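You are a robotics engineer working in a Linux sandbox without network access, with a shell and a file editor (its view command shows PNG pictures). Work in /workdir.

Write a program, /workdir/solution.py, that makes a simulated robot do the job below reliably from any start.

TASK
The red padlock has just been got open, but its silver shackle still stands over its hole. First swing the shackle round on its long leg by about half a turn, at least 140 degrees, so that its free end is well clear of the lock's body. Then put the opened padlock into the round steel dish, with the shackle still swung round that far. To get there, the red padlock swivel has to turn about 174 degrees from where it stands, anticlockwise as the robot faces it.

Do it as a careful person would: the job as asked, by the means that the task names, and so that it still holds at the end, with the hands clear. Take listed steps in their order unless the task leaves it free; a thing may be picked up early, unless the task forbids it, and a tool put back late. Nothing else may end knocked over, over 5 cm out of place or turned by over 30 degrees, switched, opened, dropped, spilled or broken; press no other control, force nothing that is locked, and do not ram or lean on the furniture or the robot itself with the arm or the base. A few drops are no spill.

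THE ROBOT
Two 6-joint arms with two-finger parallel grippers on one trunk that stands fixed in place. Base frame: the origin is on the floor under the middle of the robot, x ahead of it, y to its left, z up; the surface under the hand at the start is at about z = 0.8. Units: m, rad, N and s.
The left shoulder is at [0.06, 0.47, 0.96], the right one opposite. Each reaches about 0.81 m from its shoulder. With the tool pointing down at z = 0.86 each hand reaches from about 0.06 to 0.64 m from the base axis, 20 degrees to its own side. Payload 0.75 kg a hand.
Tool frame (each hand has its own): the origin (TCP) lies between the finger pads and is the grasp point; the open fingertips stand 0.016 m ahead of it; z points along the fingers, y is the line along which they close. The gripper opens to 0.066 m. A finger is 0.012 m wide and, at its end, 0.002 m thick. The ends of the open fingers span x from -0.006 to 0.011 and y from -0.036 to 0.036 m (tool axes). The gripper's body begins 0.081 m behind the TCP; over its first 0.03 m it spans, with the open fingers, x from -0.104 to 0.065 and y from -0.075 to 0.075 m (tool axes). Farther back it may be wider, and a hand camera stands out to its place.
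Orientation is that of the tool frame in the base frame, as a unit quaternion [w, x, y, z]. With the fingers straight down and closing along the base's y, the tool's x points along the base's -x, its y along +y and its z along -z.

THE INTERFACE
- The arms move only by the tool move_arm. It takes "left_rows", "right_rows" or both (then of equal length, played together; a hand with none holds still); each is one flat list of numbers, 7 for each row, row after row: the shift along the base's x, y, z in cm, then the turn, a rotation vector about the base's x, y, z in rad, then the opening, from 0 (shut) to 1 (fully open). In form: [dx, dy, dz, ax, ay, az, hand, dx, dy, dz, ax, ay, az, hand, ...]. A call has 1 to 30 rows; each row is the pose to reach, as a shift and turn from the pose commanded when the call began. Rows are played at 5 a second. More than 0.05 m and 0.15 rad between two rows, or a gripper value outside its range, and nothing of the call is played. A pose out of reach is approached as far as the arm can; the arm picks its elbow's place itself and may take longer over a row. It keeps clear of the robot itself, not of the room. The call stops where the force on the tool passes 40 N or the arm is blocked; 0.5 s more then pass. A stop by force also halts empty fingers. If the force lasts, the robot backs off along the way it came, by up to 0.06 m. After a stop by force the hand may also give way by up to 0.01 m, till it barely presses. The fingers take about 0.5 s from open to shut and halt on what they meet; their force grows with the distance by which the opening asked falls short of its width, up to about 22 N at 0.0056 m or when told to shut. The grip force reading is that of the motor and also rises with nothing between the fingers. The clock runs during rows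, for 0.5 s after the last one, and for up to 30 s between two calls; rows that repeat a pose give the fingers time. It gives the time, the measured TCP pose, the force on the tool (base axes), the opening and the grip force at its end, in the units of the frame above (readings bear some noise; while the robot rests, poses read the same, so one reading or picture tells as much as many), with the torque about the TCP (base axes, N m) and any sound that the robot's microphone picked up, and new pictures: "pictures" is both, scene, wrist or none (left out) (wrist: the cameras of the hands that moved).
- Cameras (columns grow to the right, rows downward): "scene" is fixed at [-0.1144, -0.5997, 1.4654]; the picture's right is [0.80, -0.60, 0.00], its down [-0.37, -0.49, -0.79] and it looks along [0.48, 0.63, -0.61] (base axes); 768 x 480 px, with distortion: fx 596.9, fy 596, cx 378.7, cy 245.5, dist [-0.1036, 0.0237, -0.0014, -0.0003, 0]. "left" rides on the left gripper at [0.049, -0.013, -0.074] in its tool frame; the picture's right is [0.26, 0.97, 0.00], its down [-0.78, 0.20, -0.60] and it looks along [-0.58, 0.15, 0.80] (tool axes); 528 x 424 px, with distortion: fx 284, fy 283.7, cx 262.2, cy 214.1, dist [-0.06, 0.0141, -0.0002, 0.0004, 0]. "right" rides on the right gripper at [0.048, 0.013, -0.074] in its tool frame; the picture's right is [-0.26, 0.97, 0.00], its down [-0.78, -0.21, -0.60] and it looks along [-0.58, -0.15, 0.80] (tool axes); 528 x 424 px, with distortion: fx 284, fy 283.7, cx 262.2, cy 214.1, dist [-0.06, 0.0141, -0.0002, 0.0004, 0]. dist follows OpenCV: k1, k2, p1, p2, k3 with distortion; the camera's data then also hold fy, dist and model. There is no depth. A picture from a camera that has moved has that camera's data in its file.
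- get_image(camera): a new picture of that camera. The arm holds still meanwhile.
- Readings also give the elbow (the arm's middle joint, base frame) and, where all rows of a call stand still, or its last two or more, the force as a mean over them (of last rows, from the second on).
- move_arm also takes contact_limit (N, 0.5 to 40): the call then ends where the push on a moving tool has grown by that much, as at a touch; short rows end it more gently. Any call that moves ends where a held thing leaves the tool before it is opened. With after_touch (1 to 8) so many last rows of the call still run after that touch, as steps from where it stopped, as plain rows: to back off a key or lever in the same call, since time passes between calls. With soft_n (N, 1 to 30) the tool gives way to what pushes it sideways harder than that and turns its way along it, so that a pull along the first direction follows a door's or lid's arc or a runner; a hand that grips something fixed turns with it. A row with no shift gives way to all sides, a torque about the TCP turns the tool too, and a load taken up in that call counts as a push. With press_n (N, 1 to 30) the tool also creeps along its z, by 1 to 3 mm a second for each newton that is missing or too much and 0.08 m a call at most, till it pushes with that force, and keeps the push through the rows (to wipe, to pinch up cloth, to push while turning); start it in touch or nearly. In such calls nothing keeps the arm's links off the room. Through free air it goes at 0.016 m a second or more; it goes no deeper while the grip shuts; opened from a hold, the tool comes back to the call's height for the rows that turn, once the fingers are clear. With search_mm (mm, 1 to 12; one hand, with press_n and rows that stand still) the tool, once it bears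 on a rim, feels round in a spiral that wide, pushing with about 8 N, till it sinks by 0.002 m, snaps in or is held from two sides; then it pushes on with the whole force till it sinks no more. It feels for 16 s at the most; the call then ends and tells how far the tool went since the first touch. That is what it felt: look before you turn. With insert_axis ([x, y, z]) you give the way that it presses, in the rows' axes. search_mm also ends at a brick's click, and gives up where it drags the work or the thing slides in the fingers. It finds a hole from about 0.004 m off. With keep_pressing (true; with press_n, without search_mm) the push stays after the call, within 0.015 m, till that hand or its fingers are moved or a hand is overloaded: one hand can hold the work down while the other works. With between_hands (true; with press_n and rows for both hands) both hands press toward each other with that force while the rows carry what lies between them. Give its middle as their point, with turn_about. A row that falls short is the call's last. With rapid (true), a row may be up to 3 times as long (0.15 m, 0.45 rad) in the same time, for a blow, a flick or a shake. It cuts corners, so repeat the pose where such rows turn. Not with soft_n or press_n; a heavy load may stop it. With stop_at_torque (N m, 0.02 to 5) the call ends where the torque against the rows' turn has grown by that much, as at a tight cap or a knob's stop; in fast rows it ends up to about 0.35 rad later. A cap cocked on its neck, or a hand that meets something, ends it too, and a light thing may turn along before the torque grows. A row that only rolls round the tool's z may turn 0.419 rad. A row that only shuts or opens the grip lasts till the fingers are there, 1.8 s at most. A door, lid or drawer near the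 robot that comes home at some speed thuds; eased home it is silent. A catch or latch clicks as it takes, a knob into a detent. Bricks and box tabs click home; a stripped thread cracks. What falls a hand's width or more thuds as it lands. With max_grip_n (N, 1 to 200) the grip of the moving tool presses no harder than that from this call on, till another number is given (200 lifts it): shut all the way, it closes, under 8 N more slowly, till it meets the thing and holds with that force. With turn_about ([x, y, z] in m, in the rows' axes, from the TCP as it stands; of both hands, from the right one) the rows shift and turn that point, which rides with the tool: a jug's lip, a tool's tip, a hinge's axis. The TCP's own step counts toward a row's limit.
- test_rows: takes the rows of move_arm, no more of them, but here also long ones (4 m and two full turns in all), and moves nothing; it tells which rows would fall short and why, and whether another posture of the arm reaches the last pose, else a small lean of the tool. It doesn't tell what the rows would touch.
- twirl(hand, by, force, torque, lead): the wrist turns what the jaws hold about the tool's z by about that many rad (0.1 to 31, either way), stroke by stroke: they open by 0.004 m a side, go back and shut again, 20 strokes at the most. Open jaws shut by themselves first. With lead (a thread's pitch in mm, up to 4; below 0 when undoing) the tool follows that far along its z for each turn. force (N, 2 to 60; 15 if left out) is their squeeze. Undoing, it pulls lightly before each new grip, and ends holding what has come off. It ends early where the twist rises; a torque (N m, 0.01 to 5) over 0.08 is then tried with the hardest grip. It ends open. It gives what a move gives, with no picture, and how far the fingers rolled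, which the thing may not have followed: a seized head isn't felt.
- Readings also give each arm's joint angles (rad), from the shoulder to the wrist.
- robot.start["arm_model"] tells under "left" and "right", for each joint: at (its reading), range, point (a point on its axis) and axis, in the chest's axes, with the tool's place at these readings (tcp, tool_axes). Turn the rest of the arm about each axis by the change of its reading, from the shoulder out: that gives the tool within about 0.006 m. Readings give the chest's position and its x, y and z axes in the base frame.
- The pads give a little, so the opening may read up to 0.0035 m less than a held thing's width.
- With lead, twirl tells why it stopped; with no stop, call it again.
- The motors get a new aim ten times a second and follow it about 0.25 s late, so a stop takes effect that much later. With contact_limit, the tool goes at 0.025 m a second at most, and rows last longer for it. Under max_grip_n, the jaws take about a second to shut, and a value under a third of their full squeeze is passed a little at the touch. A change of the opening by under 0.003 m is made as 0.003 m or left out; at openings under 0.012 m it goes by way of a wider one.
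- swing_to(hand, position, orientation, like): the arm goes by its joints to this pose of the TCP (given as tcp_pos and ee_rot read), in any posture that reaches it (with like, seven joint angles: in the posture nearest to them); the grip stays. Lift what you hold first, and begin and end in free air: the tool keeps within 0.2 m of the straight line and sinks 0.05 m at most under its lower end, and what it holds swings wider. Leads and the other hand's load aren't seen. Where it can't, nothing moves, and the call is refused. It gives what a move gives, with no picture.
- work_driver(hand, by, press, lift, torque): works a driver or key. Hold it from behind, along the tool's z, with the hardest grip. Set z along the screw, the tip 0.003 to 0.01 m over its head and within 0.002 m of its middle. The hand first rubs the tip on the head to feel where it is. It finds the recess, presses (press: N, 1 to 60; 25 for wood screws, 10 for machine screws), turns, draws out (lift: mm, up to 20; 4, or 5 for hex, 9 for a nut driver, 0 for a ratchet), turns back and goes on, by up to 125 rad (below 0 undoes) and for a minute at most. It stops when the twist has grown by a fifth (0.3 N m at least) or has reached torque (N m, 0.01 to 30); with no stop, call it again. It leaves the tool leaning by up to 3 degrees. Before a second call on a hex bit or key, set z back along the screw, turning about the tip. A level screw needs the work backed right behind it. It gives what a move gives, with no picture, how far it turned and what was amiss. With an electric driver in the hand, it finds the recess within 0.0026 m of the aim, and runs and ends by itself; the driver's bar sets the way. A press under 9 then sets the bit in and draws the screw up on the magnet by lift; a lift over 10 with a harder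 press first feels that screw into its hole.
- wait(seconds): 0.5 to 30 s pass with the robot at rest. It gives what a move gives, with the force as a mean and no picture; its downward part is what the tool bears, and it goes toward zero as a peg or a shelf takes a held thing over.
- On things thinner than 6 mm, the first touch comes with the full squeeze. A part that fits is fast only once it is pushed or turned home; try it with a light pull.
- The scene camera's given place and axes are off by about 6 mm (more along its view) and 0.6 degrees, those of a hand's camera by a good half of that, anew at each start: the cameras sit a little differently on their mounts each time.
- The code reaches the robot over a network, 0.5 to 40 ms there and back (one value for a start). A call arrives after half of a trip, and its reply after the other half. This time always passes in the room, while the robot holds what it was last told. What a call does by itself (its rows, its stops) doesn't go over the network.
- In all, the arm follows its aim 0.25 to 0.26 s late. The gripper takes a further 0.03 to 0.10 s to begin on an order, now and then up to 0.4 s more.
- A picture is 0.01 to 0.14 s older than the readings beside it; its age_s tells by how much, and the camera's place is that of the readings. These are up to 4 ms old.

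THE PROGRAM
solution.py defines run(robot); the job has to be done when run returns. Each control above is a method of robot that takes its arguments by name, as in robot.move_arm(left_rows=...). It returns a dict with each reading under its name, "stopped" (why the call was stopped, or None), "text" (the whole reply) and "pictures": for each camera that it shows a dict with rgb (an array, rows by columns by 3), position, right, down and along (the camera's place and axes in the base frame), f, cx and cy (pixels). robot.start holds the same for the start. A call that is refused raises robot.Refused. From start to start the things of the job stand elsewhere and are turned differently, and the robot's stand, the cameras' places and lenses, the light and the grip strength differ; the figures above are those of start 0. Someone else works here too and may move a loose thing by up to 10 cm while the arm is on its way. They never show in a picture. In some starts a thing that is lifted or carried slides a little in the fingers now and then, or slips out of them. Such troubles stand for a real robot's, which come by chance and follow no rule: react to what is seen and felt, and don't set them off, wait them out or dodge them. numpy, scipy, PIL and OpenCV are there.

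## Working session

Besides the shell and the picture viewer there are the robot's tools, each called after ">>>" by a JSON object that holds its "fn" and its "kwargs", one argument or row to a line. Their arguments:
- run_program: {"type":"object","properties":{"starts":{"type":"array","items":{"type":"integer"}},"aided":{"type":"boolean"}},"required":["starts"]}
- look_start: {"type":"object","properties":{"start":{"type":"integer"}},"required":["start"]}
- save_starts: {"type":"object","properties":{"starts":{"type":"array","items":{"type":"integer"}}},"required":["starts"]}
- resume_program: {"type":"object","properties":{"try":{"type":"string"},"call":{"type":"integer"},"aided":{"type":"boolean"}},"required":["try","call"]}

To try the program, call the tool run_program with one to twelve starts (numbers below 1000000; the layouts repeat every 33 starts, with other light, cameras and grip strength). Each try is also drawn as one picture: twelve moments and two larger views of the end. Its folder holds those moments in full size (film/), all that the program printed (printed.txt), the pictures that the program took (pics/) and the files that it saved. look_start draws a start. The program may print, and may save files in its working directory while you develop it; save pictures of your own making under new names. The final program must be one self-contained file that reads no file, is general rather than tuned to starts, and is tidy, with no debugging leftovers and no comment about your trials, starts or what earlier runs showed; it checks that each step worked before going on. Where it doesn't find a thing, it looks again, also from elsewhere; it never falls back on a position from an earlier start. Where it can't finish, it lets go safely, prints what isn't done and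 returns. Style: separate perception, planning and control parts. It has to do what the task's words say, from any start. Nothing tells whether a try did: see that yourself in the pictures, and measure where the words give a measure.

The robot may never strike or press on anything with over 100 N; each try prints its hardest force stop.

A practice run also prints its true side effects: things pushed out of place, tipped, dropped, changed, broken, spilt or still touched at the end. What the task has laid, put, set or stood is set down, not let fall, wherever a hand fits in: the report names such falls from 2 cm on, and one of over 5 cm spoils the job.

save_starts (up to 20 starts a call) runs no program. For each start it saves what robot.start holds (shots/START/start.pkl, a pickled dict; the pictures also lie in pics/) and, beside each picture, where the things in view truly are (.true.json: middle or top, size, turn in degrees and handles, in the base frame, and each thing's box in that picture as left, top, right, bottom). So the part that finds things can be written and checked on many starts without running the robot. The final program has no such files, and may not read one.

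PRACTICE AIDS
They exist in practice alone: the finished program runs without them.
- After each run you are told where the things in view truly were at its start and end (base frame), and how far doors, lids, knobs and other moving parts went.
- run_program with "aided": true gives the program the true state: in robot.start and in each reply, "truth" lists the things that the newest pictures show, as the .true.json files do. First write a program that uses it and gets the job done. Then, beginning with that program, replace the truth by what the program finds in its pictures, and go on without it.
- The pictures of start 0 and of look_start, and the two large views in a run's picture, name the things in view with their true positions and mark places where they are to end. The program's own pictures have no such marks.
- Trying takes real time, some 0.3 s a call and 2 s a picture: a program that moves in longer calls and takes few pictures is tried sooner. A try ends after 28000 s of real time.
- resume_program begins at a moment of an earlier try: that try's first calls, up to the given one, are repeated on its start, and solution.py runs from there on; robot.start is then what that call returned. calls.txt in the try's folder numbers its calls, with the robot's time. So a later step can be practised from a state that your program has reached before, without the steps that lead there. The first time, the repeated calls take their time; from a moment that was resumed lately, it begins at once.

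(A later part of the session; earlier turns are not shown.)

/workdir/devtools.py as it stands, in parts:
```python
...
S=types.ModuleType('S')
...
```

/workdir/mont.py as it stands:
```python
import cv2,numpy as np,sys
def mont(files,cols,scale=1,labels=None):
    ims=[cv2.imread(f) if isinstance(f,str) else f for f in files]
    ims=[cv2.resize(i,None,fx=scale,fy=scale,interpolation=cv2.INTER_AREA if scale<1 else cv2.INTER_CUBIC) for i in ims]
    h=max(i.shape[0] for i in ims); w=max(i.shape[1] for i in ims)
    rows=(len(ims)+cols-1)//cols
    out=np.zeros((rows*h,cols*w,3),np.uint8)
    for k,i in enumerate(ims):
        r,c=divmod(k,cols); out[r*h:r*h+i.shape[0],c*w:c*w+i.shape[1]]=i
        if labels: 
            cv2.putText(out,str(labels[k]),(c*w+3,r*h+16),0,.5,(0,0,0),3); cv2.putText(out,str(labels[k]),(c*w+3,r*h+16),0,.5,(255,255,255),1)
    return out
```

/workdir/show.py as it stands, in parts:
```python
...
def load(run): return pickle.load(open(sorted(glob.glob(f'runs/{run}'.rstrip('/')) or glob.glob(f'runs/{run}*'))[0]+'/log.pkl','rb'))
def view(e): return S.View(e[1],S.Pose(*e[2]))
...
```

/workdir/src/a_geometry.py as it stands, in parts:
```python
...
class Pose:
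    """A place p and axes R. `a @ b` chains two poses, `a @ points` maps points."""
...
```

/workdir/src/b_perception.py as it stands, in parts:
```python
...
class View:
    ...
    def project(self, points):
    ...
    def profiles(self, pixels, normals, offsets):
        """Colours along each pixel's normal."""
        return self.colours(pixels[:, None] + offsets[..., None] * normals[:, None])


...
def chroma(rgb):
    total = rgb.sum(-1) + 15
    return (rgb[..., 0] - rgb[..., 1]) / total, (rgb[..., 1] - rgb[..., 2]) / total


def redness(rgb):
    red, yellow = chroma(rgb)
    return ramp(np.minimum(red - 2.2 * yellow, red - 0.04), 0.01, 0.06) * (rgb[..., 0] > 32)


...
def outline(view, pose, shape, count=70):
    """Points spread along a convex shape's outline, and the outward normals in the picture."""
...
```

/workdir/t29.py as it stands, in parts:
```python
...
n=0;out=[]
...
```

>>> {"fn": "run_program", "kwargs": {
  "starts": [37,64,40,57,49,50]
}}

```text
start 37: the program ran to its end; ended at 232 s after 145 calls; force stops 0; side effects: none; picture: runs/029_start37/film.png
truly, at the start (base frame, m): red padlock middle [0.439, 0.0, 0.808], turned -90.0 degrees; steel parts dish middle [0.319, -0.198, 0.821], turned 113.0 degrees; red padlock shackle middle [0.404, 0.001, 0.807], slid to 0.008 (shut 0.0, open 0.008); red padlock key middle [0.457, 0.0, 0.808], turned -90.0 degrees; twenty-two millimetre spanner middle [0.538, -0.239, 0.804], turned -88.0 degrees; blue padlock shackle middle [0.632, 0.029, 0.809], slid to 0.0001 (shut 0.0, open 0.009)
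truly, at the end (base frame, m): red padlock middle [0.305, -0.192, 0.822], turned 174.0 degrees; steel parts dish middle [0.314, -0.191, 0.821], turned 106.0 degrees; red padlock key middle [0.304, -0.21, 0.822], turned 176.0 degrees; red padlock shackle middle [0.333, -0.159, 0.825], slid to 0.008 (shut 0.0, open 0.008); twenty-two millimetre spanner middle [0.538, -0.239, 0.804], turned -88.0 degrees; twenty-four millimetre spanner middle [0.546, -0.515, 0.805], turned 91.0 degrees
truly, parts that move: red padlock shackle slides from 0 (shut) to 8 (open) mm: 8 at the start, 8 to 8 on the way, 8 at the end; blue padlock shackle slides from 0 (shut) to 9 (open) mm: 0.1 at the start, 0.1 to 0.1 on the way, 0.1 at the end; vice jaw slides from 0 (shut) to 80 (open) mm: -0 at the start, -0 to -0 on the way, -0 at the end; vice screw bar turns from 0 (shut) to 200 (open) degrees: -0 at the start, -0 to -0 on the way, -0 at the end; small padlock shackle slides from 0 (shut) to 8 (open) mm: 0.1 at the start, 0.1 to 0.1 on the way, 0.1 at the end
Looking again, as the harness let go at r 0.057.
Done: the opened padlock lies in the dish.

start 64: the program ran to its end; ended at 459 s after 281 calls; force stops 6, the hardest at 49 N; side effects: none; picture: runs/029_start64/film.png
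truly, at the start (base frame, m): red padlock middle [0.439, 0.0, 0.808], turned -91.0 degrees; steel parts dish middle [0.382, -0.144, 0.821], turned -111.0 degrees; red padlock shackle middle [0.404, 0.001, 0.807], slid to 0.008 (shut 0.0, open 0.008); red padlock key middle [0.457, 0.0, 0.808], turned -91.0 degrees; twenty-two millimetre spanner middle [0.538, -0.239, 0.804], turned -88.0 degrees; blue padlock shackle middle [0.632, 0.029, 0.809], slid to 0.0001 (shut 0.0, open 0.009); blue padlock middle [0.662, 0.042, 0.809], turned -65.0 degrees; blue padlock key middle [0.681, 0.05, 0.809], turned -65.0 degrees; vice jaw middle [0.62, 0.42, 0.87], slid to -0.0 (shut 0.0, open 0.08)
truly, at the end (base frame, m): red padlock middle [0.373, -0.151, 0.822], turned -155.0 degrees; steel parts dish middle [0.383, -0.144, 0.821], turned -111.0 degrees; red padlock key middle [0.381, -0.167, 0.822], turned -155.0 degrees; red padlock shackle middle [0.381, -0.108, 0.821], slid to 0.008 (shut 0.0, open 0.008); twenty-two millimetre spanner middle [0.538, -0.239, 0.804], turned -88.0 degrees; twenty-four millimetre spanner middle [0.546, -0.515, 0.805], turned 91.0 degrees
truly, parts that move: red padlock shackle slides from 0 (shut) to 8 (open) mm: 8 at the start, 8 to 8 on the way, 8 at the end; blue padlock shackle slides from 0 (shut) to 9 (open) mm: 0.1 at the start, 0.1 to 0.1 on the way, 0.1 at the end; vice jaw slides from 0 (shut) to 80 (open) mm: -0 at the start, -0 to -0 on the way, -0 at the end; small padlock shackle slides from 0 (shut) to 8 (open) mm: 0.1 at the start, 0.1 to 0.1 on the way, 0.1 at the end; red padlock cylinder turns from 0 (shut) to 75 (open) degrees: -0 at the start, -0 to -0 on the way, -0 at the end; vice screw bar turns from 0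 (shut) to 200 (open) degrees: -0 at the start, -0 to -0 on the way, -0 at the end
Looking again, as the harness let go at r 0.064.
Looking again, as the lock is not where it was.
Looking again, as the lock is not where it was.
Looking again, as the lock is not where it was.
Looking again, as the lock is not where it was.
Looking again, as the lock is not where it was.
Looking again, as the lock is not where it was.
Looking again, as the fingers don't get round the lock.
Looking again, as the lock is not where it was.
Looking again, as the lock is not where it was.
Looking again, as the lock is not where it was.
Looking again, as the lock is not where it was.
Looking again, as the lock is not where it was.
Looking again, as the lock is not where it was.
Looking again, as the lock is not where it was.
Not done: swinging the shackle round, checking the result.

start 40: the program ran to its end; ended at 140 s after 81 calls; force stops 0; side effects: none; picture: runs/029_start40/film.png
truly, at the start (base frame, m): red padlock middle [0.439, 0.0, 0.808], turned -90.0 degrees; steel parts dish middle [0.363, -0.195, 0.821], turned 53.0 degrees; red padlock shackle middle [0.404, 0.001, 0.807], slid to 0.008 (shut 0.0, open 0.008); red padlock key middle [0.457, 0.0, 0.808], turned -90.0 degrees; blue padlock shackle middle [0.632, 0.029, 0.809], slid to 0.0001 (shut 0.0, open 0.009); blue padlock middle [0.662, 0.042, 0.809], turned -65.0 degrees; twenty-two millimetre spanner middle [0.538, -0.239, 0.804], turned -88.0 degrees; blue padlock key middle [0.681, 0.05, 0.809], turned -65.0 degrees
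truly, at the end (base frame, m): red padlock middle [0.339, -0.283, 0.822], turned 41.0 degrees; steel parts dish middle [0.335, -0.289, 0.821], turned 54.0 degrees; red padlock shackle middle [0.343, -0.326, 0.821], slid to 0.008 (shut 0.0, open 0.008); red padlock key middle [0.327, -0.269, 0.822], turned 42.0 degrees; twenty-two millimetre spanner middle [0.538, -0.239, 0.804], turned -88.0 degrees; vice jaw middle [0.62, 0.42, 0.87], slid to -0.0 (shut 0.0, open 0.08); twenty-four millimetre spanner middle [0.546, -0.515, 0.805], turned 91.0 degrees; vice screw bar middle [0.62, 0.495, 0.846], turned to -0.0 degrees (shut 0.0, open 200.0)
truly, parts that move: red padlock shackle slides from 0 (shut) to 8 (open) mm: 8 at the start, 8 to 8 on the way, 8 at the end; blue padlock shackle slides from 0 (shut) to 9 (open) mm: 0.1 at the start, 0.1 to 0.1 on the way, 0.1 at the end; vice jaw slides from 0 (shut) to 80 (open) mm: -0 at the start, -0 to -0 on the way, -0 at the end; vice screw bar turns from 0 (shut) to 200 (open) degrees: -0 at the start, -0 to -0 on the way, -0 at the end; small padlock shackle slides from 0 (shut) to 8 (open) mm: 0.1 at the start, 0.1 to 0.1 on the way, 0.1 at the end; big padlock shackle slides from 0 (shut) to 11 (open) mm: 0.1 at the start, 0.1 to 0.1 on the way, 0.1 at the end
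Looking again, as the lock slipped out of the fingers.
Done: the opened padlock lies in the dish.

start 57: the program ran to its end; ended at 250 s after 168 calls; force stops 0; side effects: none; picture: runs/029_start57/film.png
truly, at the start (base frame, m): red padlock middle [0.439, 0.0, 0.808], turned -90.0 degrees; steel parts dish middle [0.356, -0.354, 0.821], turned -141.0 degrees; red padlock shackle middle [0.404, 0.001, 0.807], slid to 0.008 (shut 0.0, open 0.008); red padlock key middle [0.457, 0.0, 0.808], turned -90.0 degrees; twenty-two millimetre spanner middle [0.538, -0.239, 0.804], turned -88.0 degrees; blue padlock shackle middle [0.632, 0.029, 0.809], slid to 0.0001 (shut 0.0, open 0.009)
truly, at the end (base frame, m): red padlock middle [0.369, -0.366, 0.822], turned -48.0 degrees; steel parts dish middle [0.361, -0.359, 0.821], turned -141.0 degrees; red padlock shackle middle [0.326, -0.371, 0.821], slid to 0.008 (shut 0.0, open 0.008); red padlock key middle [0.383, -0.354, 0.822], turned -49.0 degrees; twenty-two millimetre spanner middle [0.538, -0.239, 0.804], turned -88.0 degrees; vice jaw middle [0.62, 0.42, 0.87], slid to -0.0 (shut 0.0, open 0.08); twenty-four millimetre spanner middle [0.546, -0.515, 0.805], turned 91.0 degrees; vice screw bar middle [0.62, 0.495, 0.846], turned to -0.0 degrees (shut 0.0, open 200.0)
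truly, parts that move: red padlock shackle slides from 0 (shut) to 8 (open) mm: 8 at the start, 8 to 8 on the way, 8 at the end; blue padlock shackle slides from 0 (shut) to 9 (open) mm: 0.1 at the start, 0.1 to 0.1 on the way, 0.1 at the end; vice jaw slides from 0 (shut) to 80 (open) mm: -0 at the start, -0 to -0 on the way, -0 at the end; vice screw bar turns from 0 (shut) to 200 (open) degrees: -0 at the start, -0 to -0 on the way, -0 at the end; small padlock shackle slides from 0 (shut) to 8 (open) mm: 0.1 at the start, 0.1 to 0.1 on the way, 0.1 at the end
Looking again, as the lock slipped out of the fingers.
Looking again, as the lock slipped out of the fingers.
Looking again, as the lock slipped out of the fingers.
Looking again, as the harness let go at r 0.066.
Done: the opened padlock lies in the dish.

start 49: the program ran to its end; ended at 212 s after 152 calls; force stops 0; side effects: none; picture: runs/029_start49/film.png
truly, at the start (base frame, m): red padlock middle [0.439, 0.0, 0.808], turned -91.0 degrees; steel parts dish middle [0.343, -0.228, 0.821], turned 21.0 degrees; red padlock shackle middle [0.404, 0.001, 0.807], slid to 0.008 (shut 0.0, open 0.008); red padlock key middle [0.457, 0.0, 0.808], turned -91.0 degrees; blue padlock shackle middle [0.632, 0.029, 0.809], slid to 0.0001 (shut 0.0, open 0.009); twenty-two millimetre spanner middle [0.538, -0.239, 0.804], turned -88.0 degrees; blue padlock middle [0.662, 0.042, 0.809], turned -65.0 degrees; blue padlock key middle [0.681, 0.05, 0.809], turned -65.0 degrees
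truly, at the end (base frame, m): red padlock middle [0.338, -0.211, 0.822], turned 158.0 degrees; steel parts dish middle [0.341, -0.228, 0.821], turned 22.0 degrees; red padlock shackle middle [0.348, -0.253, 0.82], slid to 0.008 (shut 0.0, open 0.008); red padlock key middle [0.344, -0.194, 0.822], turned 159.0 degrees; vice jaw middle [0.62, 0.42, 0.87], slid to -0.0 (shut 0.0, open 0.08); twenty-two millimetre spanner middle [0.538, -0.239, 0.804], turned -88.0 degrees; twenty-four millimetre spanner middle [0.546, -0.515, 0.805], turned 91.0 degrees
truly, parts that move: red padlock shackle slides from 0 (shut) to 8 (open) mm: 8 at the start, 8 to 8 on the way, 8 at the end; blue padlock shackle slides from 0 (shut) to 9 (open) mm: 0.1 at the start, 0.1 to 0.1 on the way, 0.1 at the end; vice jaw slides from 0 (shut) to 80 (open) mm: -0 at the start, -0 to -0 on the way, -0 at the end; small padlock shackle slides from 0 (shut) to 8 (open) mm: 0.1 at the start, 0.1 to 0.1 on the way, 0.1 at the end; vice screw bar turns from 0 (shut) to 200 (open) degrees: -0 at the start, -0 to -0 on the way, -0 at the end
Looking again, as the lock slipped out of the fingers.
Looking again, as the left arm was stopped: stopped in row 16 (right hand): the held thing left the tool; the commanded pose is now the measured one.
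Looking again, as the harness let go at r 0.074.
Done: the opened padlock lies in the dish.

start 50: the program ran to its end; ended at 171 s after 114 calls; force stops 0; side effects: none; picture: runs/029_start50/film.png
truly, at the start (base frame, m): red padlock middle [0.439, 0.0, 0.808], turned -90.0 degrees; steel parts dish middle [0.324, -0.285, 0.821], turned 112.0 degrees; red padlock shackle middle [0.404, 0.001, 0.807], slid to 0.008 (shut 0.0, open 0.008); red padlock key middle [0.457, 0.0, 0.808], turned -90.0 degrees; twenty-two millimetre spanner middle [0.538, -0.239, 0.804], turned -88.0 degrees; small padlock shackle middle [0.696, -0.332, 0.844], slid to 0.0001 (shut 0.0, open 0.008); twenty-four millimetre spanner middle [0.546, -0.515, 0.805], turned 91.0 degrees; blue padlock shackle middle [0.632, 0.029, 0.809], slid to 0.0001 (shut 0.0, open 0.009); small padlock middle [0.696, -0.332, 0.816], turned 145.0 degrees
truly, at the end (base frame, m): red padlock middle [0.33, -0.302, 0.822], turned -114.0 degrees; steel parts dish middle [0.324, -0.285, 0.821], turned 112.0 degrees; red padlock key middle [0.347, -0.31, 0.822], turned -114.0 degrees; red padlock shackle middle [0.308, -0.265, 0.821], slid to 0.008 (shut 0.0, open 0.008); twenty-two millimetre spanner middle [0.538, -0.239, 0.804], turned -88.0 degrees; vice jaw middle [0.62, 0.42, 0.87], slid to -0.0 (shut 0.0, open 0.08); twenty-four millimetre spanner middle [0.546, -0.515, 0.805], turned 91.0 degrees
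truly, parts that move: red padlock shackle slides from 0 (shut) to 8 (open) mm: 8 at the start, 8 to 8 on the way, 8 at the end; small padlock shackle slides from 0 (shut) to 8 (open) mm: 0.1 at the start, 0.1 to 0.1 on the way, 0.1 at the end; blue padlock shackle slides from 0 (shut) to 9 (open) mm: 0.1 at the start, 0.1 to 0.1 on the way, 0.1 at the end; vice jaw slides from 0 (shut) to 80 (open) mm: -0 at the start, -0 to -0 on the way, -0 at the end; red padlock cylinder turns from 0 (shut) to 75 (open) degrees: -0 at the start, -0 to -0 on the way, -0 at the end; vice screw bar turns from 0 (shut) to 200 (open) degrees: -0 at the start, -0 to -0 on the way, -0 at the end
Looking again, as the harness let go at r 0.071.
Done: the opened padlock lies in the dish.
```

```bash
cd /workdir && awk '/harness/{f=1} f' runs/029_start64/trace.txt | cut -c1-190 | grep -v "red_places\|CALL\|find_dish\|settle\|let_go" | head -130
```

```text
Looking again, as the harness let go at r 0.064.
   [21] plan_look: cost 0.2 right None p[ 354.2 -145.5  926. ] x[-0.7  -0.7  -0.17] z[ 0.12  0.12 -0.98] (0.1s)
89 find_lock/travel right n4 p[ 355. -144.  928.] err[0.7 1.3 1.7][ 0.1 -0.1 -0. ] F[11. 14. -0.] gap 0.064 
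   [21] find_lying_lock: p[ 393.3 -120.9  823.5] x[-1.    0.02  0.06] z[ 0.06 -0.04  1.  ] phi 170 b 0.79 w 0.81 (0.6s)
      fit_dish [ 0.375 -0.139  0.819] support 1.16
   grasp cost 0.9 right 0.064 p[ 1.4  0.  10.1] x[ 0.91  0.   -0.42] z[-0.42  0.   -0.91]
93 pick/travel right n11 p[ 360. -124.  918.] err[ 0.9 -0.3  1.1][-0.   0.1 -0.2] F[1. 1. 5.] gap 0.064 
   [23] follow_lying_lock: p[ 390.  -123.2  819.4] x[-1.    0.02  0.01] z[ 0.01 -0.04  1.  ] phi 177 b 0.76 w 0.50 (0.1s)
94 advance/pick right n3 p[ 370. -125.  870.] err[-0.3 -0.1 -0.3][ 0.1 -0.  -0.4] F[2. 3. 6.] gap 0.064 
   [24] follow_lying_lock: p[ 393.  -127.1  819.2] x[-1.    0.03  0.05] z[ 0.05 -0.05  1.  ] phi -168 b 0.74 w 0.49 (0.2s)
96 advance/pick right n2 p[ 382. -128.  849.] err[-1.3  0.5 -1.2][-0.1  0.2  0.1] F[-7. -9.  3.] gap 0.064 
   [25] follow_lying_lock: p[ 394.6 -127.8  820.7] x[-1.    0.04  0.05] z[ 0.05 -0.04  1.  ] phi -176 b 0.74 w 0.57 (0.1s)
98 advance/pick right n3 p[ 394. -126.  833.] err[0.4 2.  3.9][ 0.3 -0.2  0. ] F[ -9. -10.   7.] gap 0.0637 
   [26] follow_lying_lock: p[ 394.7 -128.3  821.2] x[-1.    0.05  0.06] z[ 0.05 -0.04  1.  ] phi 177 b 0.69 w 0.59 (0.2s)
101 pick/lift right n3 p[ 394. -128.  850.] err[-1.5 -1.9 -2.6][-0.5  0.6 -0.4] F[ -1.  -1. -10.] gap 0.0367 
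   [27] find_held_lock: p[ 4.7 -0.3 10.2] x[ 0.9  -0.02 -0.43] z[-0.43 -0.03 -0.9 ] phi -180 b 0.71 w 0.68 (0.7s)
   [28] plan_placing: cost 0.1 None None p[ 367.8 -147.   832.8] x[-0.34  0.83 -0.43] z[ 0.13 -0.41 -0.9 ] (0.0s)
   [29] plan_placing: cost 0.1 None None p[ 357.  -149.8  832.8] x[-0.34  0.83 -0.43] z[ 0.13 -0.41 -0.9 ] (0.0s)
108 lay_in_dish/travel right n17 p[ 356. -150.  876.] err[-0.9 -0.2 -0.5][0.4 0.1 0.5] F[2. 1. 4.] gap 0.0367 
   [29] find_held_lock: p[ 4.8 -0.2 10. ] x[ 0.9  -0.02 -0.44] z[-0.44 -0.03 -0.9 ] phi 176 b 0.60 w 0.63 (0.7s)
      fit_dish [ 0.374 -0.142  0.813] support 0.64
113 lay_in_dish/lay_down right n5 p[ 367. -152.  843.] err[ 0.  -1.2 -1.3][0.2 0.  0.2] F[1. 3. 5.] gap 0.0367 
114 lay_in_dish/lay_down right n2 p[ 367. -151.  831.] err[ 0.2 -0.4  1.4][-0.1 -0.  -0. ] F[-2. -3.  6.] gap 0.0367 
118 lay_in_dish/lay_down right n8 p[ 360. -126.  889.] err[ 2.2 -0.3  1.9][ 0.1 -0.3  0.1] F[ -1.  -2. -10.] gap 0.05 
   [31] follow_lying_lock: p[ 371.3 -169.6  794.4] x[-0.39  0.92  0.03] z[ 0.05 -0.01  1.  ] phi 106 b 0.67 w 0.40 (0.1s)
122 park/travel right n15 p[ 301. -358. 1074.] err[1.2 1.8 3.6][-0.3 -0.3  0.3] F[11.  7.  4.] gap 0.05 
   grasp cost 1.0 right 0.064 p[-0.4  0.  10.2] x[ 0.97  0.   -0.26] z[-0.26  0.   -0.97]
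129 pick/travel right n14 p[ 364. -154.  890.] err[-3.2 -4.4 -2.5][-0.5  0.8 -0.5] F[-2. -2.  3.] gap 0.064 
   [33] follow_lying_lock: p[ 365.1 -145.9  821.5] x[-0.38  0.93 -0.01] z[-0.02  0.    1.  ] phi 108 b 0.69 w 0.27 (0.2s)
130 advance/pick right n2 p[ 359. -137.  873.] err[-1.3 -1.4 -1.9][-0.2  0.3  0.3] F[ -9. -12.   3.] gap 0.064 
   [34] follow_lying_lock: p[ 371.6 -162.3  801.2] x[-0.39  0.92  0.02] z[ 0.04 -0.01  1.  ] phi 98 b 0.67 w 0.32 (0.2s)
Looking again, as the lock is not where it was.
   [37] plan_look: cost 0.2 right None p[ 335.5 -141.7  926. ] x[-0.38  0.91 -0.17] z[ 0.07 -0.16 -0.98] (0.1s)
138 find_lock/travel right n4 p[ 335. -143.  925.] err[-0.4 -1.4 -1.4][-0.3 -0.2 -0.4] F[12. 18. -1.] gap 0.064 
   [37] find_lying_lock: p[ 362.8 -144.3  822.4] x[-0.36  0.93 -0.  ] z[0. 0. 1.] phi -171 b 0.73 w 0.49 (0.5s)
      fit_dish [ 0.373 -0.137  0.816] support 1.11
142 park/travel right n15 p[ 300. -361. 1070.] err[-0.2 -1.3  0.1][-0.3  0.3 -0.1] F[ 2.  2. -7.] gap 0.064 
   grasp cost 1.0 right 0.064 p[-0.4  0.  10.2] x[ 0.97  0.   -0.26] z[-0.26  0.   -0.97]
148 pick/travel right n15 p[ 354. -121.  921.] err[-1.1  1.7  1.4][0.3 0.2 0.3] F[-11. -17.  -2.] gap 0.064 
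   [40] follow_lying_lock: p[ 362.2 -144.1  819.5] x[-0.39  0.92 -0.01] z[0.   0.01 1.  ] phi -175 b 0.66 w 0.82 (0.2s)
150 advance/pick right n3 p[ 361. -134.  873.] err[ 2.9 -0.6  0.2][-0.  -0.3  0.4] F[1. 3. 6.] gap 0.064 
   [41] follow_lying_lock: p[ 371.  -163.2  800.5] x[-0.38  0.92  0.01] z[0.05 0.01 1.  ] phi 172 b 0.64 w 0.20 (0.2s)
Looking again, as the lock is not where it was.
   [44] plan_look: cost 1.2 right None p[ 289.3 -180.1  912.7] x[-0.8  -0.33 -0.5 ] z[ 0.46  0.19 -0.87] (0.1s)
160 find_lock/travel right n10 p[ 290. -181.  914.] err[ 0.7 -0.8  1.3][ 0.1 -0.2 -0. ] F[ 5. 14. -2.] gap 0.064 
   [44] find_lying_lock: p[ 369.6 -150.3  814.6] x[-0.37  0.92  0.09] z[-0.02 -0.1   1.  ] phi 81 b 0.90 w 0.34 (0.6s)
      fit_dish [ 0.372 -0.147  0.813] support 1.18
164 park/travel right n10 p[ 298. -360. 1070.] err[-2.2  0.3  0.5][0.2 0.  0.3] F[-1.  0. -8.] gap 0.064 
   grasp cost 1.0 right 0.064 p[-0.4  0.  10.2] x[ 0.97  0.   -0.26] z[-0.26  0.   -0.97]
170 pick/travel right n15 p[ 360. -141.  907.] err[ 0.9 -2.5 -5.9][-0.4  0.4  0. ] F[-10. -13.  -0.] gap 0.064 
   [47] follow_lying_lock: p[ 364.2 -144.7  821.3] x[-0.37  0.93  0.01] z[ 0.   -0.01  1.  ] phi 150 b 0.69 w 0.54 (0.2s)
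171 advance/pick right n2 p[ 361. -134.  876.] err[0.7 0.6 1.1][ 0.3 -0.4  0.1] F[-10. -15.  -1.] gap 0.064 
   [48] follow_lying_lock: p[ 370.3 -161.6  801.7] x[-0.39  0.92  0.04] z[ 0.03 -0.03  1.  ] phi 104 b 0.66 w 0.33 (0.2s)
Looking again, as the lock is not where it was.
   [51] plan_look: cost 2.1 right None p[ 342.2 -140.4  926. ] x[ 0.    0.98 -0.17] z[-0.   -0.17 -0.98] (0.1s)
179 find_lock/travel right n5 p[ 344. -140.  927.] err[2.3 0.8 0.8][ 0.  -0.4  0.1] F[14. 17.  1.] gap 0.064 
   [51] find_lying_lock: p[ 363.4 -144.4  821.6] x[-0.37  0.93  0.05] z[ 0.   -0.06  1.  ] phi 80 b 0.69 w 0.33 (0.6s)
      fit_dish [ 0.373 -0.139  0.816] support 1.11
184 park/travel right n17 p[ 300. -361. 1069.] err[-0.1 -1.  -1.3][-0.1  0.3 -0.2] F[10.  5.  4.] gap 0.064 
   grasp cost 1.0 right 0.064 p[-0.4  0.  10.2] x[ 0.97  0.   -0.26] z[-0.26  0.   -0.97]
190 pick/travel right n15 p[ 354. -128.  922.] err[-0.9  0.6  2.3][0.3 0.  0.2] F[-10. -15.  -2.] gap 0.064 
   [54] follow_lying_lock: p[ 362.9 -143.7  820.8] x[-0.38  0.93 -0.  ] z[-0.01  0.    1.  ] phi -173 b 0.69 w 0.78 (0.1s)
191 advance/pick right n3 p[ 357. -132.  875.] err[-1.2  1.8  0.1][-0.   0.3  0.1] F[2. 3. 6.] gap 0.064 
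   [55] follow_lying_lock: p[ 371.1 -163.4  800.2] x[-0.38  0.92  0.  ] z[0.04 0.01 1.  ] phi -168 b 0.67 w 0.15 (0.2s)
Looking again, as the lock is not where it was.
   [58] plan_look: cost 3.0 right None p[ 324.5 -158.2  926. ] x[-0.98  0.   -0.17] z[ 0.17 -0.   -0.98] (0.1s)
200 find_lock/travel right n11 p[ 324. -158.  924.] err[-0.1 -0.2 -1.7][-0.2  0.2 -0. ] F[ 8. 13. -1.] gap 0.064 
   [58] find_lying_lock: p[ 365.7 -146.1  820.1] x[-0.38  0.92  0.09] z[-0.  -0.1  1. ] phi -180 b 0.87 w 0.16 (0.6s)
      fit_dish [ 0.374 -0.14   0.815] support 1.43
204 park/travel right n10 p[ 302. -360. 1071.] err[1.7 0.1 1. ][-0.2 -0.5 -0.2] F[ 0.  2. -9.] gap 0.064 
   grasp cost 1.0 right 0.064 p[-0.4  0.  10.2] x[ 0.97  0.   -0.26] z[-0.26  0.   -0.97]
210 pick/travel right n15 p[ 357. -134.  916.] err[ 0.3 -0.2 -3.3][-0.2  0.   0.1] F[ -9. -13.  -0.] gap 0.064 
   [61] follow_lying_lock: p[ 363.6 -144.4  820.8] x[-0.37  0.93 -0.  ] z[-0.  0.  1.] phi -176 b 0.70 w 0.77 (0.2s)
211 advance/pick right n3 p[ 361. -133.  875.] err[2.3 0.6 0.6][0.5 0.  0.1] F[ -9. -15.  -0.] gap 0.064 
   [62] follow_lying_lock: p[ 370.5 -162.9  800.8] x[-0.39  0.92  0.03] z[ 0.04 -0.02  1.  ] phi 105 b 0.66 w 0.31 (0.2s)
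Looking again, as the lock is not where it was.
   [65] plan_look: cost 3.4 right None p[ 342.2 -176.2  926. ] x[-0.   -0.98 -0.17] z[ 0.    0.17 -0.98] (0.1s)
223 find_lock/travel right n24 p[ 342. -179.  924.] err[-0.  -2.7 -2.5][-0.3  0.  -0.2] F[ 8.  7. -3.] gap 0.064 
   [65] find_lying_lock: p[ 370.8 -140.1  819.4] x[-0.33  0.94 -0.04] z[-0.07  0.02  1.  ] phi 135 b 0.77 w 0.24 (0.6s)
      fit_dish [ 0.379 -0.141  0.821] support 1.30
229 park/travel right n12 p[ 298. -358. 1070.] err[-1.6  1.8 -0.5][-0.2 -0.1  0. ] F[ 2.  1. -9.] gap 0.064 
   grasp cost 1.0 right 0.064 p[-0.4  0.  10.2] x[ 0.97  0.   -0.26] z[-0.26  0.   -0.97]
235 pick/travel right n16 p[ 359. -118.  917.] err[ 2.5 -0.9  1.7][0.3 0.2 0.1] F[-10. -17.  -3.] gap 0.064 
   [68] follow_lying_lock: p[ 362.8 -146.   815.8] x[-0.41  0.91 -0.03] z[-0.06  0.    1.  ] phi -174 b 0.53 w 0.82 (0.2s)
236 advance/pick right n3 p[ 360. -138.  870.] err[ 4.4 -2.7  0.8][-0.  -0.1 -0.9] F[12. 16. -3.] gap 0.064 
   [69] follow_lying_lock: p[ 371.9 -162.8  801.9] x[-0.38  0.92 -0.01] z[0.04 0.03 1.  ] phi -179 b 0.64 w 0.29 (0.2s)
Looking again, as the lock is not where it was.
   [72] plan_look: cost 4.0 right None p[ 320.1 -105.5  912.7] x[-0.33  0.8  -0.5 ] z[ 0.19 -0.46 -0.87] (0.1s)
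244 find_lock/travel right n4 p[ 320. -104.  913.] err[-0.2  1.  -0.1][ 0.  -0.  -0.3] F[ -8. -19.  -2.] gap 0.064 
   [72] find_lying_lock: p[ 372.7 -165.8  795.3] x[-0.39  0.92 -0.07] z[0.06 0.11 0.99] phi 86 b 0.64 w 0.28 (0.5s)
      fit_dish [ 0.37  -0.141  0.81 ] support 1.24
249 park/travel right n16 p[ 301. -360. 1066.] err[ 0.7  0.1 -4.3][-0.5  0.5  0. ] F[8. 5. 1.] gap 0.064 
   grasp cost 1.0 right 0.064 p[-0.4  0.  10.2] x[ 0.97  0.   -0.26] z[-0.26  0.   -0.97]
255 pick/travel right n15 p[ 368. -134.  894.] err[-0.9  0.9  4.3][ 0.3 -0.1 -0.2] F[-0. -0.  5.] gap 0.064 
   [75] follow_lying_lock: p[ 368.4 -161.1  798.8] x[-0.4   0.92  0.  ] z[-0. -0.  1.] phi 117 b 0.64 w 0.45 (0.1s)
257 advance/pick right n4 p[ 366. -151.  856.] err[2.1 0.3 3.2][ 0.1 -0.2 -0.2] F[ 9. 15. -4.] gap 0.064 
   [76] follow_lying_lock: p[ 371.8 -161.3  805.1] x[-0.39  0.92  0.02] z[ 0.03 -0.01  1.  ] phi 107 b 0.57 w 0.43 (0.1s)
258 advance/pick right n2 p[ 369. -157.  834.] err[-1.3 -0.7 -2.7][0.2 0.2 0.2] F[1. 3. 6.] gap 0.064 
   [77] follow_lying_lock: p[ 376.2 -170.8  799.6] x[-0.36  0.93 -0.01] z[0.07 0.03 1.  ] phi 94 b 0.57 w 0.16 (0.2s)
263 advance/pick right n4 p[ 379. -163.  832.] err[ 1.8  7.8 24.4][ 1.3 -1.5 -0.1] F[-0.  0.  2.] gap 0.0637 stopped in row 5 (right hand): the force on the tool passed its limit at 47 N (th
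   [78] follow_lying_lock: p[ 377.7 -183.1  787.5] x[ 0.36 -0.93 -0.02] z[0.09 0.01 1.  ] phi -175 b 0.54 w 0.37 (0.2s)
265 advance/pick right n6 p[ 380. -165.  832.] err[ 1.2 18.3 37.8][ 3.1 -3.7  1.1] F[-8. -8.  2.] gap 0.0637 stopped in row 7 (right hand): the force on the tool passed its limit at 46 N (th
   [79] follow_lying_lock: p[ 376.4 -173.   795. ] x[-0.37  0.93  0.01] z[0.06 0.01 1.  ] phi 180 b 0.54 w 0.09 (0.2s)
266 advance/pick right n2 p[ 374. -164.  848.] err[-1.8 -1.7 -0.4][-0.2 -0.2 -0.3] F[ -8. -11.  -2.] gap 0.064 
   [80] follow_lying_lock: p[ 373.4 -165.6  799.1] x[-0.38  0.93  0.  ] z[0.04 0.01 1.  ] phi 105 b 0.56 w 0.36 (0.2s)
267 advance/pick right n1 p[ 372. -163.  833.] err[-1.  -2.6  2.5][ 0.  -0.5  0. ] F[4. 3. 5.] gap 0.064 
   [81] follow_lying_lock: p[ 376.6 -170.9  798.7] x[-0.36  0.93 -0.02] z[0.05 0.04 1.  ] phi 95 b 0.51 w 0.30 (0.1s)
272 advance/pick right n4 p[ 380. -163.  831.] err[ 3.1  8.  24.5][ 1.5 -2.2 -0.3] F[-4. -5.  0.] gap 0.0637 stopped in row 5 (right hand): the force on the tool passed its limit at 45 N (th
   [82] follow_lying_lock: p[ 377.8 -183.   788.3] x[ 0.37 -0.93  0.01] z[0.08 0.04 1.  ] phi -156 b 0.49 w 0.38 (0.2s)
274 advance/pick right n6 p[ 382. -164.  831.] err[ 3.  19.1 36.8][ 2.8 -3.8  0.6] F[-6. -7.  1.] gap 0.0637 stopped in row 6 (right hand): the force on the tool passed its limit at 46 N (th
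   [83] follow_lying_lock: p[ 378.3 -180.   789. ] x[ 0.37 -0.93  0.04] z[0.07 0.06 1.  ] phi -150 b 0.50 w 0.28 (0.2s)
275 advance/pick right n2 p[ 378. -167.  838.] err[-0.3 -1.2 -3.8][-0.1  0.1  0.2] F[-11. -14.   0.] gap 0.064 
   [84] follow_lying_lock: p[ 376.8 -177.   790.8] x[ 0.38 -0.92  0.01] z[0.06 0.03 1.  ] phi -151 b 0.53 w 0.33 (0.2s)
276 advance/pick right n2 p[ 378. -169.  832.] err[ 1.6  2.  10.3][ 1.1 -0.9  0.5] F[11. 14.  0.] gap 0.0637 
   [85] follow_lying_lock: p[ 377.1 -172.3  796.2] x[-0.37  0.93  0.01] z[0.06 0.02 1.  ] phi 96 b 0.56 w 0.28 (0.2s)
280 advance/pick right n4 p[ 381. -166.  832.] err[ 3.1  6.4 27.6][ 0.9 -1.4 -0.3] F[-9. -9.  0.] gap 0.064 stopped in row 4 (right hand): the force on the tool passed its limit at 49 N (the
   [86] follow_lying_lock: p[ 378.2 -179.7  788.5] x[ 0.38 -0.92  0.01] z[0.08 0.04 1.  ] phi -153 b 0.53 w 0.35 (0.2s)
282 advance/pick right n5 p[ 382. -166.  832.] err[ 3.  13.6 37.2][ 2.2 -2.7 -0. ] F[-9. -8. -1.] gap 0.0637 stopped in row 5 (right hand): the force on the tool passed its limit at 47 N (th
   [87] follow_lying_lock: p[ 378.5 -179.3  788.6] x[-0.37  0.93  0.01] z[-0.07 -0.02 -1.  ] phi 20 b 0.51 w 0.09 (0.2s)
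Looking again, as the fingers don't get round the lock.
   [90] plan_look: cost 4.5 right None p[ 366.3 -161.1  926. ] x[ 0.91 -0.38 -0.17] z[-0.16  0.07 -0.98] (0.1s)
296 find_lock/travel right n32 p[ 369. -160.  927.] err[2.6 1.4 1. ][-1.7  0.9 -0. ] F[16. 14. -0.] gap 0.064 
   [90] find_lying_lock: p[ 367.3 -142.   822.6] x[-0.35  0.93  0.12] z[ 0.01 -0.12  0.99] phi 178 b 0.81 w 0.35 (0.5s)
      fit_dish [ 0.379 -0.134  0.821] support 1.10
306 park/travel right n20 p[ 298. -361. 1064.] err[-1.7 -1.4 -5.9][1.5 1.3 0.2] F[11.  6.  4.] gap 0.064 
   grasp cost 1.0 right 0.064 p[-0.4  0.  10.2] x[ 0.97  0.   -0.26] z[-0.26  0.   -0.97]
312 pick/travel right n15 p[ 364. -126.  914.] err[ 4.1  7.1 -7.9][ 0.9 -2.2  1.1] F[-10. -14.  -2.] gap 0.064 
   [93] follow_lying_lock: p[ 364.2 -143.2  822.4] x[-0.38  0.92  0.01] z[-0.03 -0.02  1.  ] phi -179 b 0.70 w 0.91 (0.1s)
313 advance/pick right n2 p[ 350. -136.  872.] err[-8.1 -1.8 -3.6][-0.5  0.5  0.1] F[2. 0. 4.] gap 0.064 
   [94] follow_lying_lock: p[ 373.  -161.4  802.7] x[-0.38  0.92 -0.  ] z[0.04 0.02 1.  ] phi 169 b 0.66 w 0.29 (0.2s)
```

```bash
cd /workdir && cat show.py && python show.py runs/029_start64 31 34 40 41 44 51
```

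```text
from devtools import *
import sys
def load(run): return pickle.load(open(sorted(glob.glob(f'runs/{run}'.rstrip('/')) or glob.glob(f'runs/{run}*'))[0]+'/log.pkl','rb'))
def view(e): return S.View(e[1],S.Pose(*e[2]))
def sight(x): return S.Sighting(S.Pose(x[0],x[1]),*x[2:])
def tile(e,size=220):
    v=view(e); r=e[4]; n=e[0]
    if n in('find_dish','red_places') or r is None and n!='tips':
        im=e[1]['rgb'][...,::-1].copy()
        if n=='find_dish' and r is not None:
            for u in v.project(r+[0,0,.028]+.073*S.ring(40)): cv2.circle(im,(int(np.clip(u[0],-9,2000)),int(np.clip(u[1],-9,2000))),3,(0,0,255),-1)
        if n=='red_places':
            for p in r: cv2.circle(im,tuple(int(t) for t in v.project(p)),25,(255,0,0),3)
        return cv2.resize(im,None,fx=size/im.shape[1],fy=size/im.shape[1],interpolation=cv2.INTER_AREA)
    if n=='find_swing': return draw(v,S.Pose(*e[3][0]),r,size,S.END_FACE)
    if n=='find_end_face': return draw(v,S.Pose(*r),0,size,S.END_FACE)
    if n=='tips':
        im=cv2.resize(e[1]['rgb'][...,::-1],None,fx=3,fy=3,interpolation=cv2.INTER_CUBIC); T=S.Pose(*e[3][0])
        for sh,col in((np.zeros(3),(0,0,255)),(r,(0,255,0))):
            if sh is None: continue
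            for u in v.project(T.shifted(sh)@S.outline(v,T.shifted(sh),S.SHUT_FINGERS,120)[0]): cv2.circle(im,tuple(int(np.clip(t,-9,3000)) for t in 3*u+1),3,col,-1)
        c=int(3*v.project(np.zeros(3))[0]); return cv2.resize(im[:500,max(c-250,0):max(c-250,0)+500],(size,size),interpolation=cv2.INTER_AREA)
    if n=='tip':
        L=sight(e[3][0]); T=S.Pose(*r); im=e[1]['rgb'][...,::-1].copy(); im=cv2.resize(im,None,fx=3,fy=3,interpolation=cv2.INTER_CUBIC)
        for k in(-10,-5,0,5,10): cv2.circle(im,tuple(int(t) for t in 3*v.project(T@(S.FINGERTIP+[0,0,k/1000]))+1),4,(0,0,255) if k else (0,255,0),-1)
        c=int(3*v.project(L.pose.p)[0]); return cv2.resize(im[:600,max(c-300,0):max(c-300,0)+600],(size,size),interpolation=cv2.INTER_AREA)
    return draw(v,S.Pose(r[0],r[1]),r[2],size)
if __name__=='__main__':
    log=load(sys.argv[1]); idx=[int(a) for a in sys.argv[2:]] or range(len(log)); size=220 if len(idx)>12 else 330 if len(idx)>6 else 440
    cv2.imwrite('v/a.png',mont([tile(log[i],size) for i in idx],1320//size,1,[f'{i} {log[i][0][:12]}'+(' NONE' if log[i][4] is None else '') for i in idx]))Traceback (most recent call last):
  File "/workdir/show.py", line 29, in <module>
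    log=load(sys.argv[1]); idx=[int(a) for a in sys.argv[2:]] or range(len(log)); size=220 if len(idx)>12 else 330 if len(idx)>6 else 440
  File "/workdir/show.py", line 3, in load
    def load(run): return pickle.load(open(sorted(glob.glob(f'runs/{run}'.rstrip('/')) or glob.glob(f'runs/{run}*'))[0]+'/log.pkl','rb'))
                                           ~~~~~~~~~~~~~~~~~~~~~~~~~~~~~~~~~~~~~~~~~~~~~~~~~~~~~~~~~~~~~~~~~~~~~~~~~^^^
IndexError: list index out of range
```

```bash
cd /workdir && cat devtools.py && python show.py 029_start64 31 34 40 41 44 51
```

```text
import types,glob,pickle,json,numpy as np,cv2,time
np.set_printoptions(precision=4,suppress=True,linewidth=170)
S=types.ModuleType('S')
exec(compile(''.join(open(f).read() for f in sorted(glob.glob('src/[a-e]_*.py'))),'solution_src','exec'),S.__dict__)
from mont import mont
def tool_pose(r,h):
    q=r[h+'_ee_rot']; return S.Pose(r[h+'_tcp_pos'],S.Rotation.from_quat([*q[1:],q[0]]).as_matrix())
def draw(v,pose,phi,size=300,shape=None,half=None):
    X,_=S.outline(v,pose,S.BODY if shape is None else shape); c=v.project(pose@np.array([.012,0,0])); im=(255*(v.rgb[...,::-1]/255)**.7).astype(np.uint8)
    half=half or .06*v.pixels_per_metre(pose.p); scale=size/2/half
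    A=np.array([[scale,0,scale*(half-c[0])],[0,scale,scale*(half-c[1])]]); im=cv2.warpAffine(im,A,(size,size),flags=cv2.INTER_CUBIC)
    for P,col in((X,(255,255,0)),(S.shackle(phi or 0),(0,0,255)),(S.shackle(phi or 0)[:1],(0,255,0)),(S.KEY,(255,0,255))):
        for u in v.project(pose@P): cv2.circle(im,tuple(int(round(t)) for t in A@np.r_[u,1]),3 if len(P)==1 else 1,col,-1)
    return im
def start(s): return pickle.load(open(f'shots/{s}/start.pkl','rb'))
def true(s,name):
    for c in['scene','left','right']:
        for t in json.load(open(f'shots/{s}/pics/000_{c}.true.json'))['things']:
            if t['name']==name: return t
```

View /workdir/v/a.png

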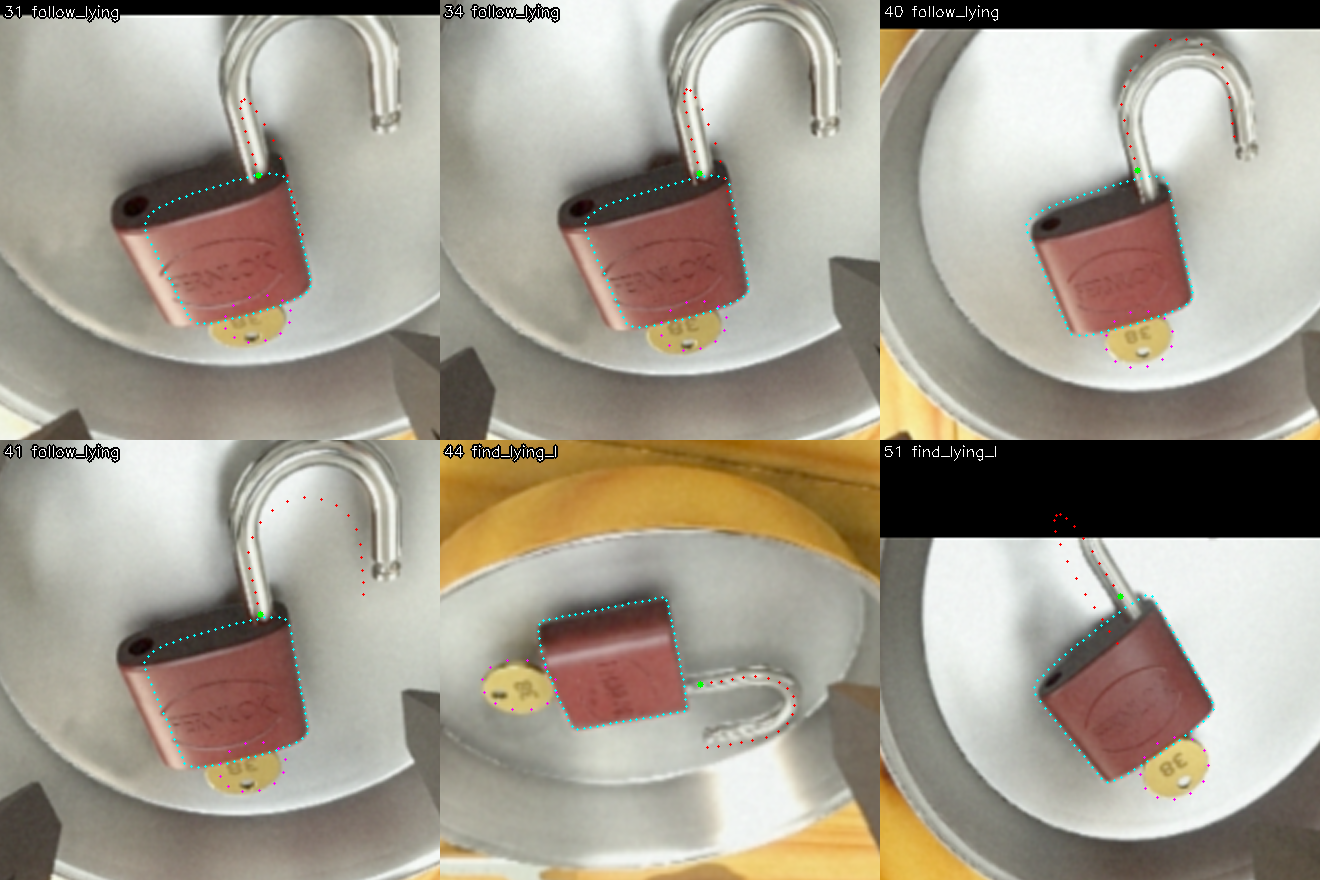

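```bash
cd /workdir && cat t29.py; cat > t30.py <<'EOF'
from show import *
log=load('029_start64')
e=log[41]; v=view(e); r=e[4]
P=S.Pose(r[0],r[1]); pts,n=S.outline(v,P,S.BODY); px=v.project(P@pts)
i=np.argmin(n[:,0]+0.0*n[:,1]); idx=np.argsort(n[:,0])[:8:3]
for i in idx:
    off=np.arange(-4,22,1.); c=v.profiles(px[i:i+1],n[i:i+1],off)[0]
    print(px[i],n[i]); 
    for o,k in zip(off,c): print(int(o),k.round(),np.round(S.chroma(k),3),round(float(S.redness(k)),2))
    break
EOF
python t30.py
```

```text
from show import *
import sys
pat=sys.argv[2] if len(sys.argv)>2 else '01[4-9]_*'
n=0;out=[]
for f in sorted(glob.glob(f'runs/{pat}/log.pkl'))[int(sys.argv[1])::2]:
    log=pickle.load(open(f,'rb')); run=f.split('/')[1]
    for i,e in enumerate(log[:110]):
        if e[0] not in('find_held_lock','follow_lying_lock','find_lying_lock'): continue
        v=view(e); r=getattr(S,e[0])(v,*[sight(x) for x in e[3]]); n+=1
        o=None if e[4] is None else sight(e[4])
        d=lambda s:'None' if s is None else 'x%s z%s phi%.0f b%.2f w%.2f'%(s.pose.R[:,0].round(1),s.pose.R[:,2].round(1),s.swing/S.DEG,s.body,s.wire)
        if (r is None)!=(o is None) or r is not None and (np.linalg.norm(S.turn_between(r.pose.R,o.pose.R))>.2 or abs(S.wrapped(r.swing-o.swing))>.3):
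            print(run,i,e[0][:10],'|',d(o),'->',d(r),flush=True)
            if r is not None: out.append((f'{run[1:3]}/{run[9:]}/{i} {r.swing/S.DEG:.0f}'+'ud'[int(r.pose.R[2,2]<0)]+'E'*int(S.is_on_edge(r.pose)),draw(v,r.pose,r.swing,165)))
print(n); pickle.dump(out,open(f'v/ch{sys.argv[1]}.pkl','wb'))
[217.5896 122.5017] [-0.9955 -0.0949]
-4 [46. 25. 22.] [0.193 0.035] 1.0
-3 [45. 26. 23.] [0.173 0.035] 1.0
-2 [43. 26. 22.] [0.167 0.036] 1.0
-1 [40. 24. 19.] [0.161 0.046] 1.0
0 [37. 23. 18.] [0.154 0.05 ] 0.67
1 [37. 23. 19.] [0.151 0.041] 1.0
2 [38. 24. 21.] [0.143 0.03 ] 1.0
3 [39. 26. 23.] [0.134 0.027] 1.0
4 [41. 27. 23.] [0.134 0.03 ] 1.0
5 [41. 27. 23.] [0.128 0.036] 0.78
6 [39. 26. 22.] [0.127 0.043] 0.46
7 [38. 26. 21.] [0.122 0.048] 0.16
8 [38. 26. 22.] [0.115 0.039] 0.39
9 [37. 27. 24.] [0.106 0.027] 0.71
10 [37. 27. 24.] [0.099 0.023] 0.75
11 [36. 27. 24.] [0.093 0.028] 0.41
12 [37. 28. 24.] [0.083 0.035] 0.0
13 [50. 42. 36.] [0.052 0.041] 0.0
14 [93. 87. 78.] [0.021 0.034] 0.0
15 [140. 136. 124.] [0.01  0.028] 0.0
16 [147. 143. 130.] [0.009 0.029] 0.0
17 [145. 141. 127.] [0.009 0.033] 0.0
18 [144. 141. 126.] [0.008 0.035] 0.0
19 [144. 141. 126.] [0.007 0.036] 0.0
20 [146. 144. 128.] [0.006 0.037] 0.0
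21 [149. 146. 130.] [0.007 0.036] 0.0
```

```bash
cd /workdir && cat > t30.py <<'EOF'
from show import *
log=load('029_start64')
e=log[41]; v=view(e); r=e[4]
P=S.Pose(r[0],r[1]); pts,n=S.outline(v,P,S.BODY); px=v.project(P@pts)
c=v.project(P.p)
i=np.argmin(np.abs(px[:,1]-c[1]-10)+1000*(px[:,0]>c[0]))
off=np.arange(-8,22,1.); cs=v.profiles(px[i:i+1],n[i:i+1],off)[0]
print(px[i],n[i]); 
for o,k in zip(off,cs): print(int(o),k.round(),np.round(S.chroma(k),3),round(float(S.redness(k)),2))
ims=[]
for k in (31,40,41,77):
    v=view(log[k]); ims+= [v.rgb[:260,150:440,::-1].astype(np.uint8), np.repeat((255*S.redness(v.rgb))[:260,150:440,None],3,2).astype(np.uint8)]
cv2.imwrite('v/a.png',mont(ims,4,1,['']*8))
EOF
python t30.py
```

```text
[228.0255 150.7129] [-0.9208  0.3901]
-8 [129.  76.  65.] [0.186 0.039] 1.0
-7 [130.  78.  67.] [0.179 0.04 ] 1.0
-6 [131.  80.  68.] [0.173 0.04 ] 1.0
-5 [129.  79.  67.] [0.172 0.04 ] 1.0
-4 [127.  78.  67.] [0.17  0.041] 1.0
-3 [129.  82.  69.] [0.161 0.044] 1.0
-2 [130.  84.  70.] [0.153 0.047] 0.78
-1 [145. 100.  85.] [0.13  0.045] 0.42
0 [168. 125. 107.] [0.104 0.043] 0.01
1 [184. 142. 123.] [0.089 0.042] 0.0
2 [193. 154. 134.] [0.079 0.042] 0.0
3 [201. 163. 141.] [0.072 0.043] 0.0
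4 [207. 169. 147.] [0.07  0.042] 0.0
5 [211. 172. 149.] [0.071 0.041] 0.0
6 [205. 164. 143.] [0.078 0.041] 0.0
7 [186. 142. 123.] [0.096 0.04 ] 0.0
8 [155. 106.  91.] [0.133 0.041] 0.64
9 [126.  78.  65.] [0.169 0.043] 1.0
10 [115.  78.  66.] [0.136 0.045] 0.55
11 [117.  95.  81.] [0.071 0.045] 0.0
12 [113. 103.  89.] [0.032 0.044] 0.0
13 [113. 107.  91.] [0.02  0.047] 0.0
14 [117. 112.  95.] [0.016 0.049] 0.0
15 [120. 115.  98.] [0.015 0.048] 0.0
16 [121. 116.  99.] [0.013 0.049] 0.0
17 [121. 117. 100.] [0.01  0.048] 0.0
18 [124. 120. 103.] [0.009 0.047] 0.0
19 [126. 123. 105.] [0.01  0.049] 0.0
20 [129. 124. 106.] [0.012 0.05 ] 0.0
21 [133. 128. 109.] [0.013 0.049] 0.0
```

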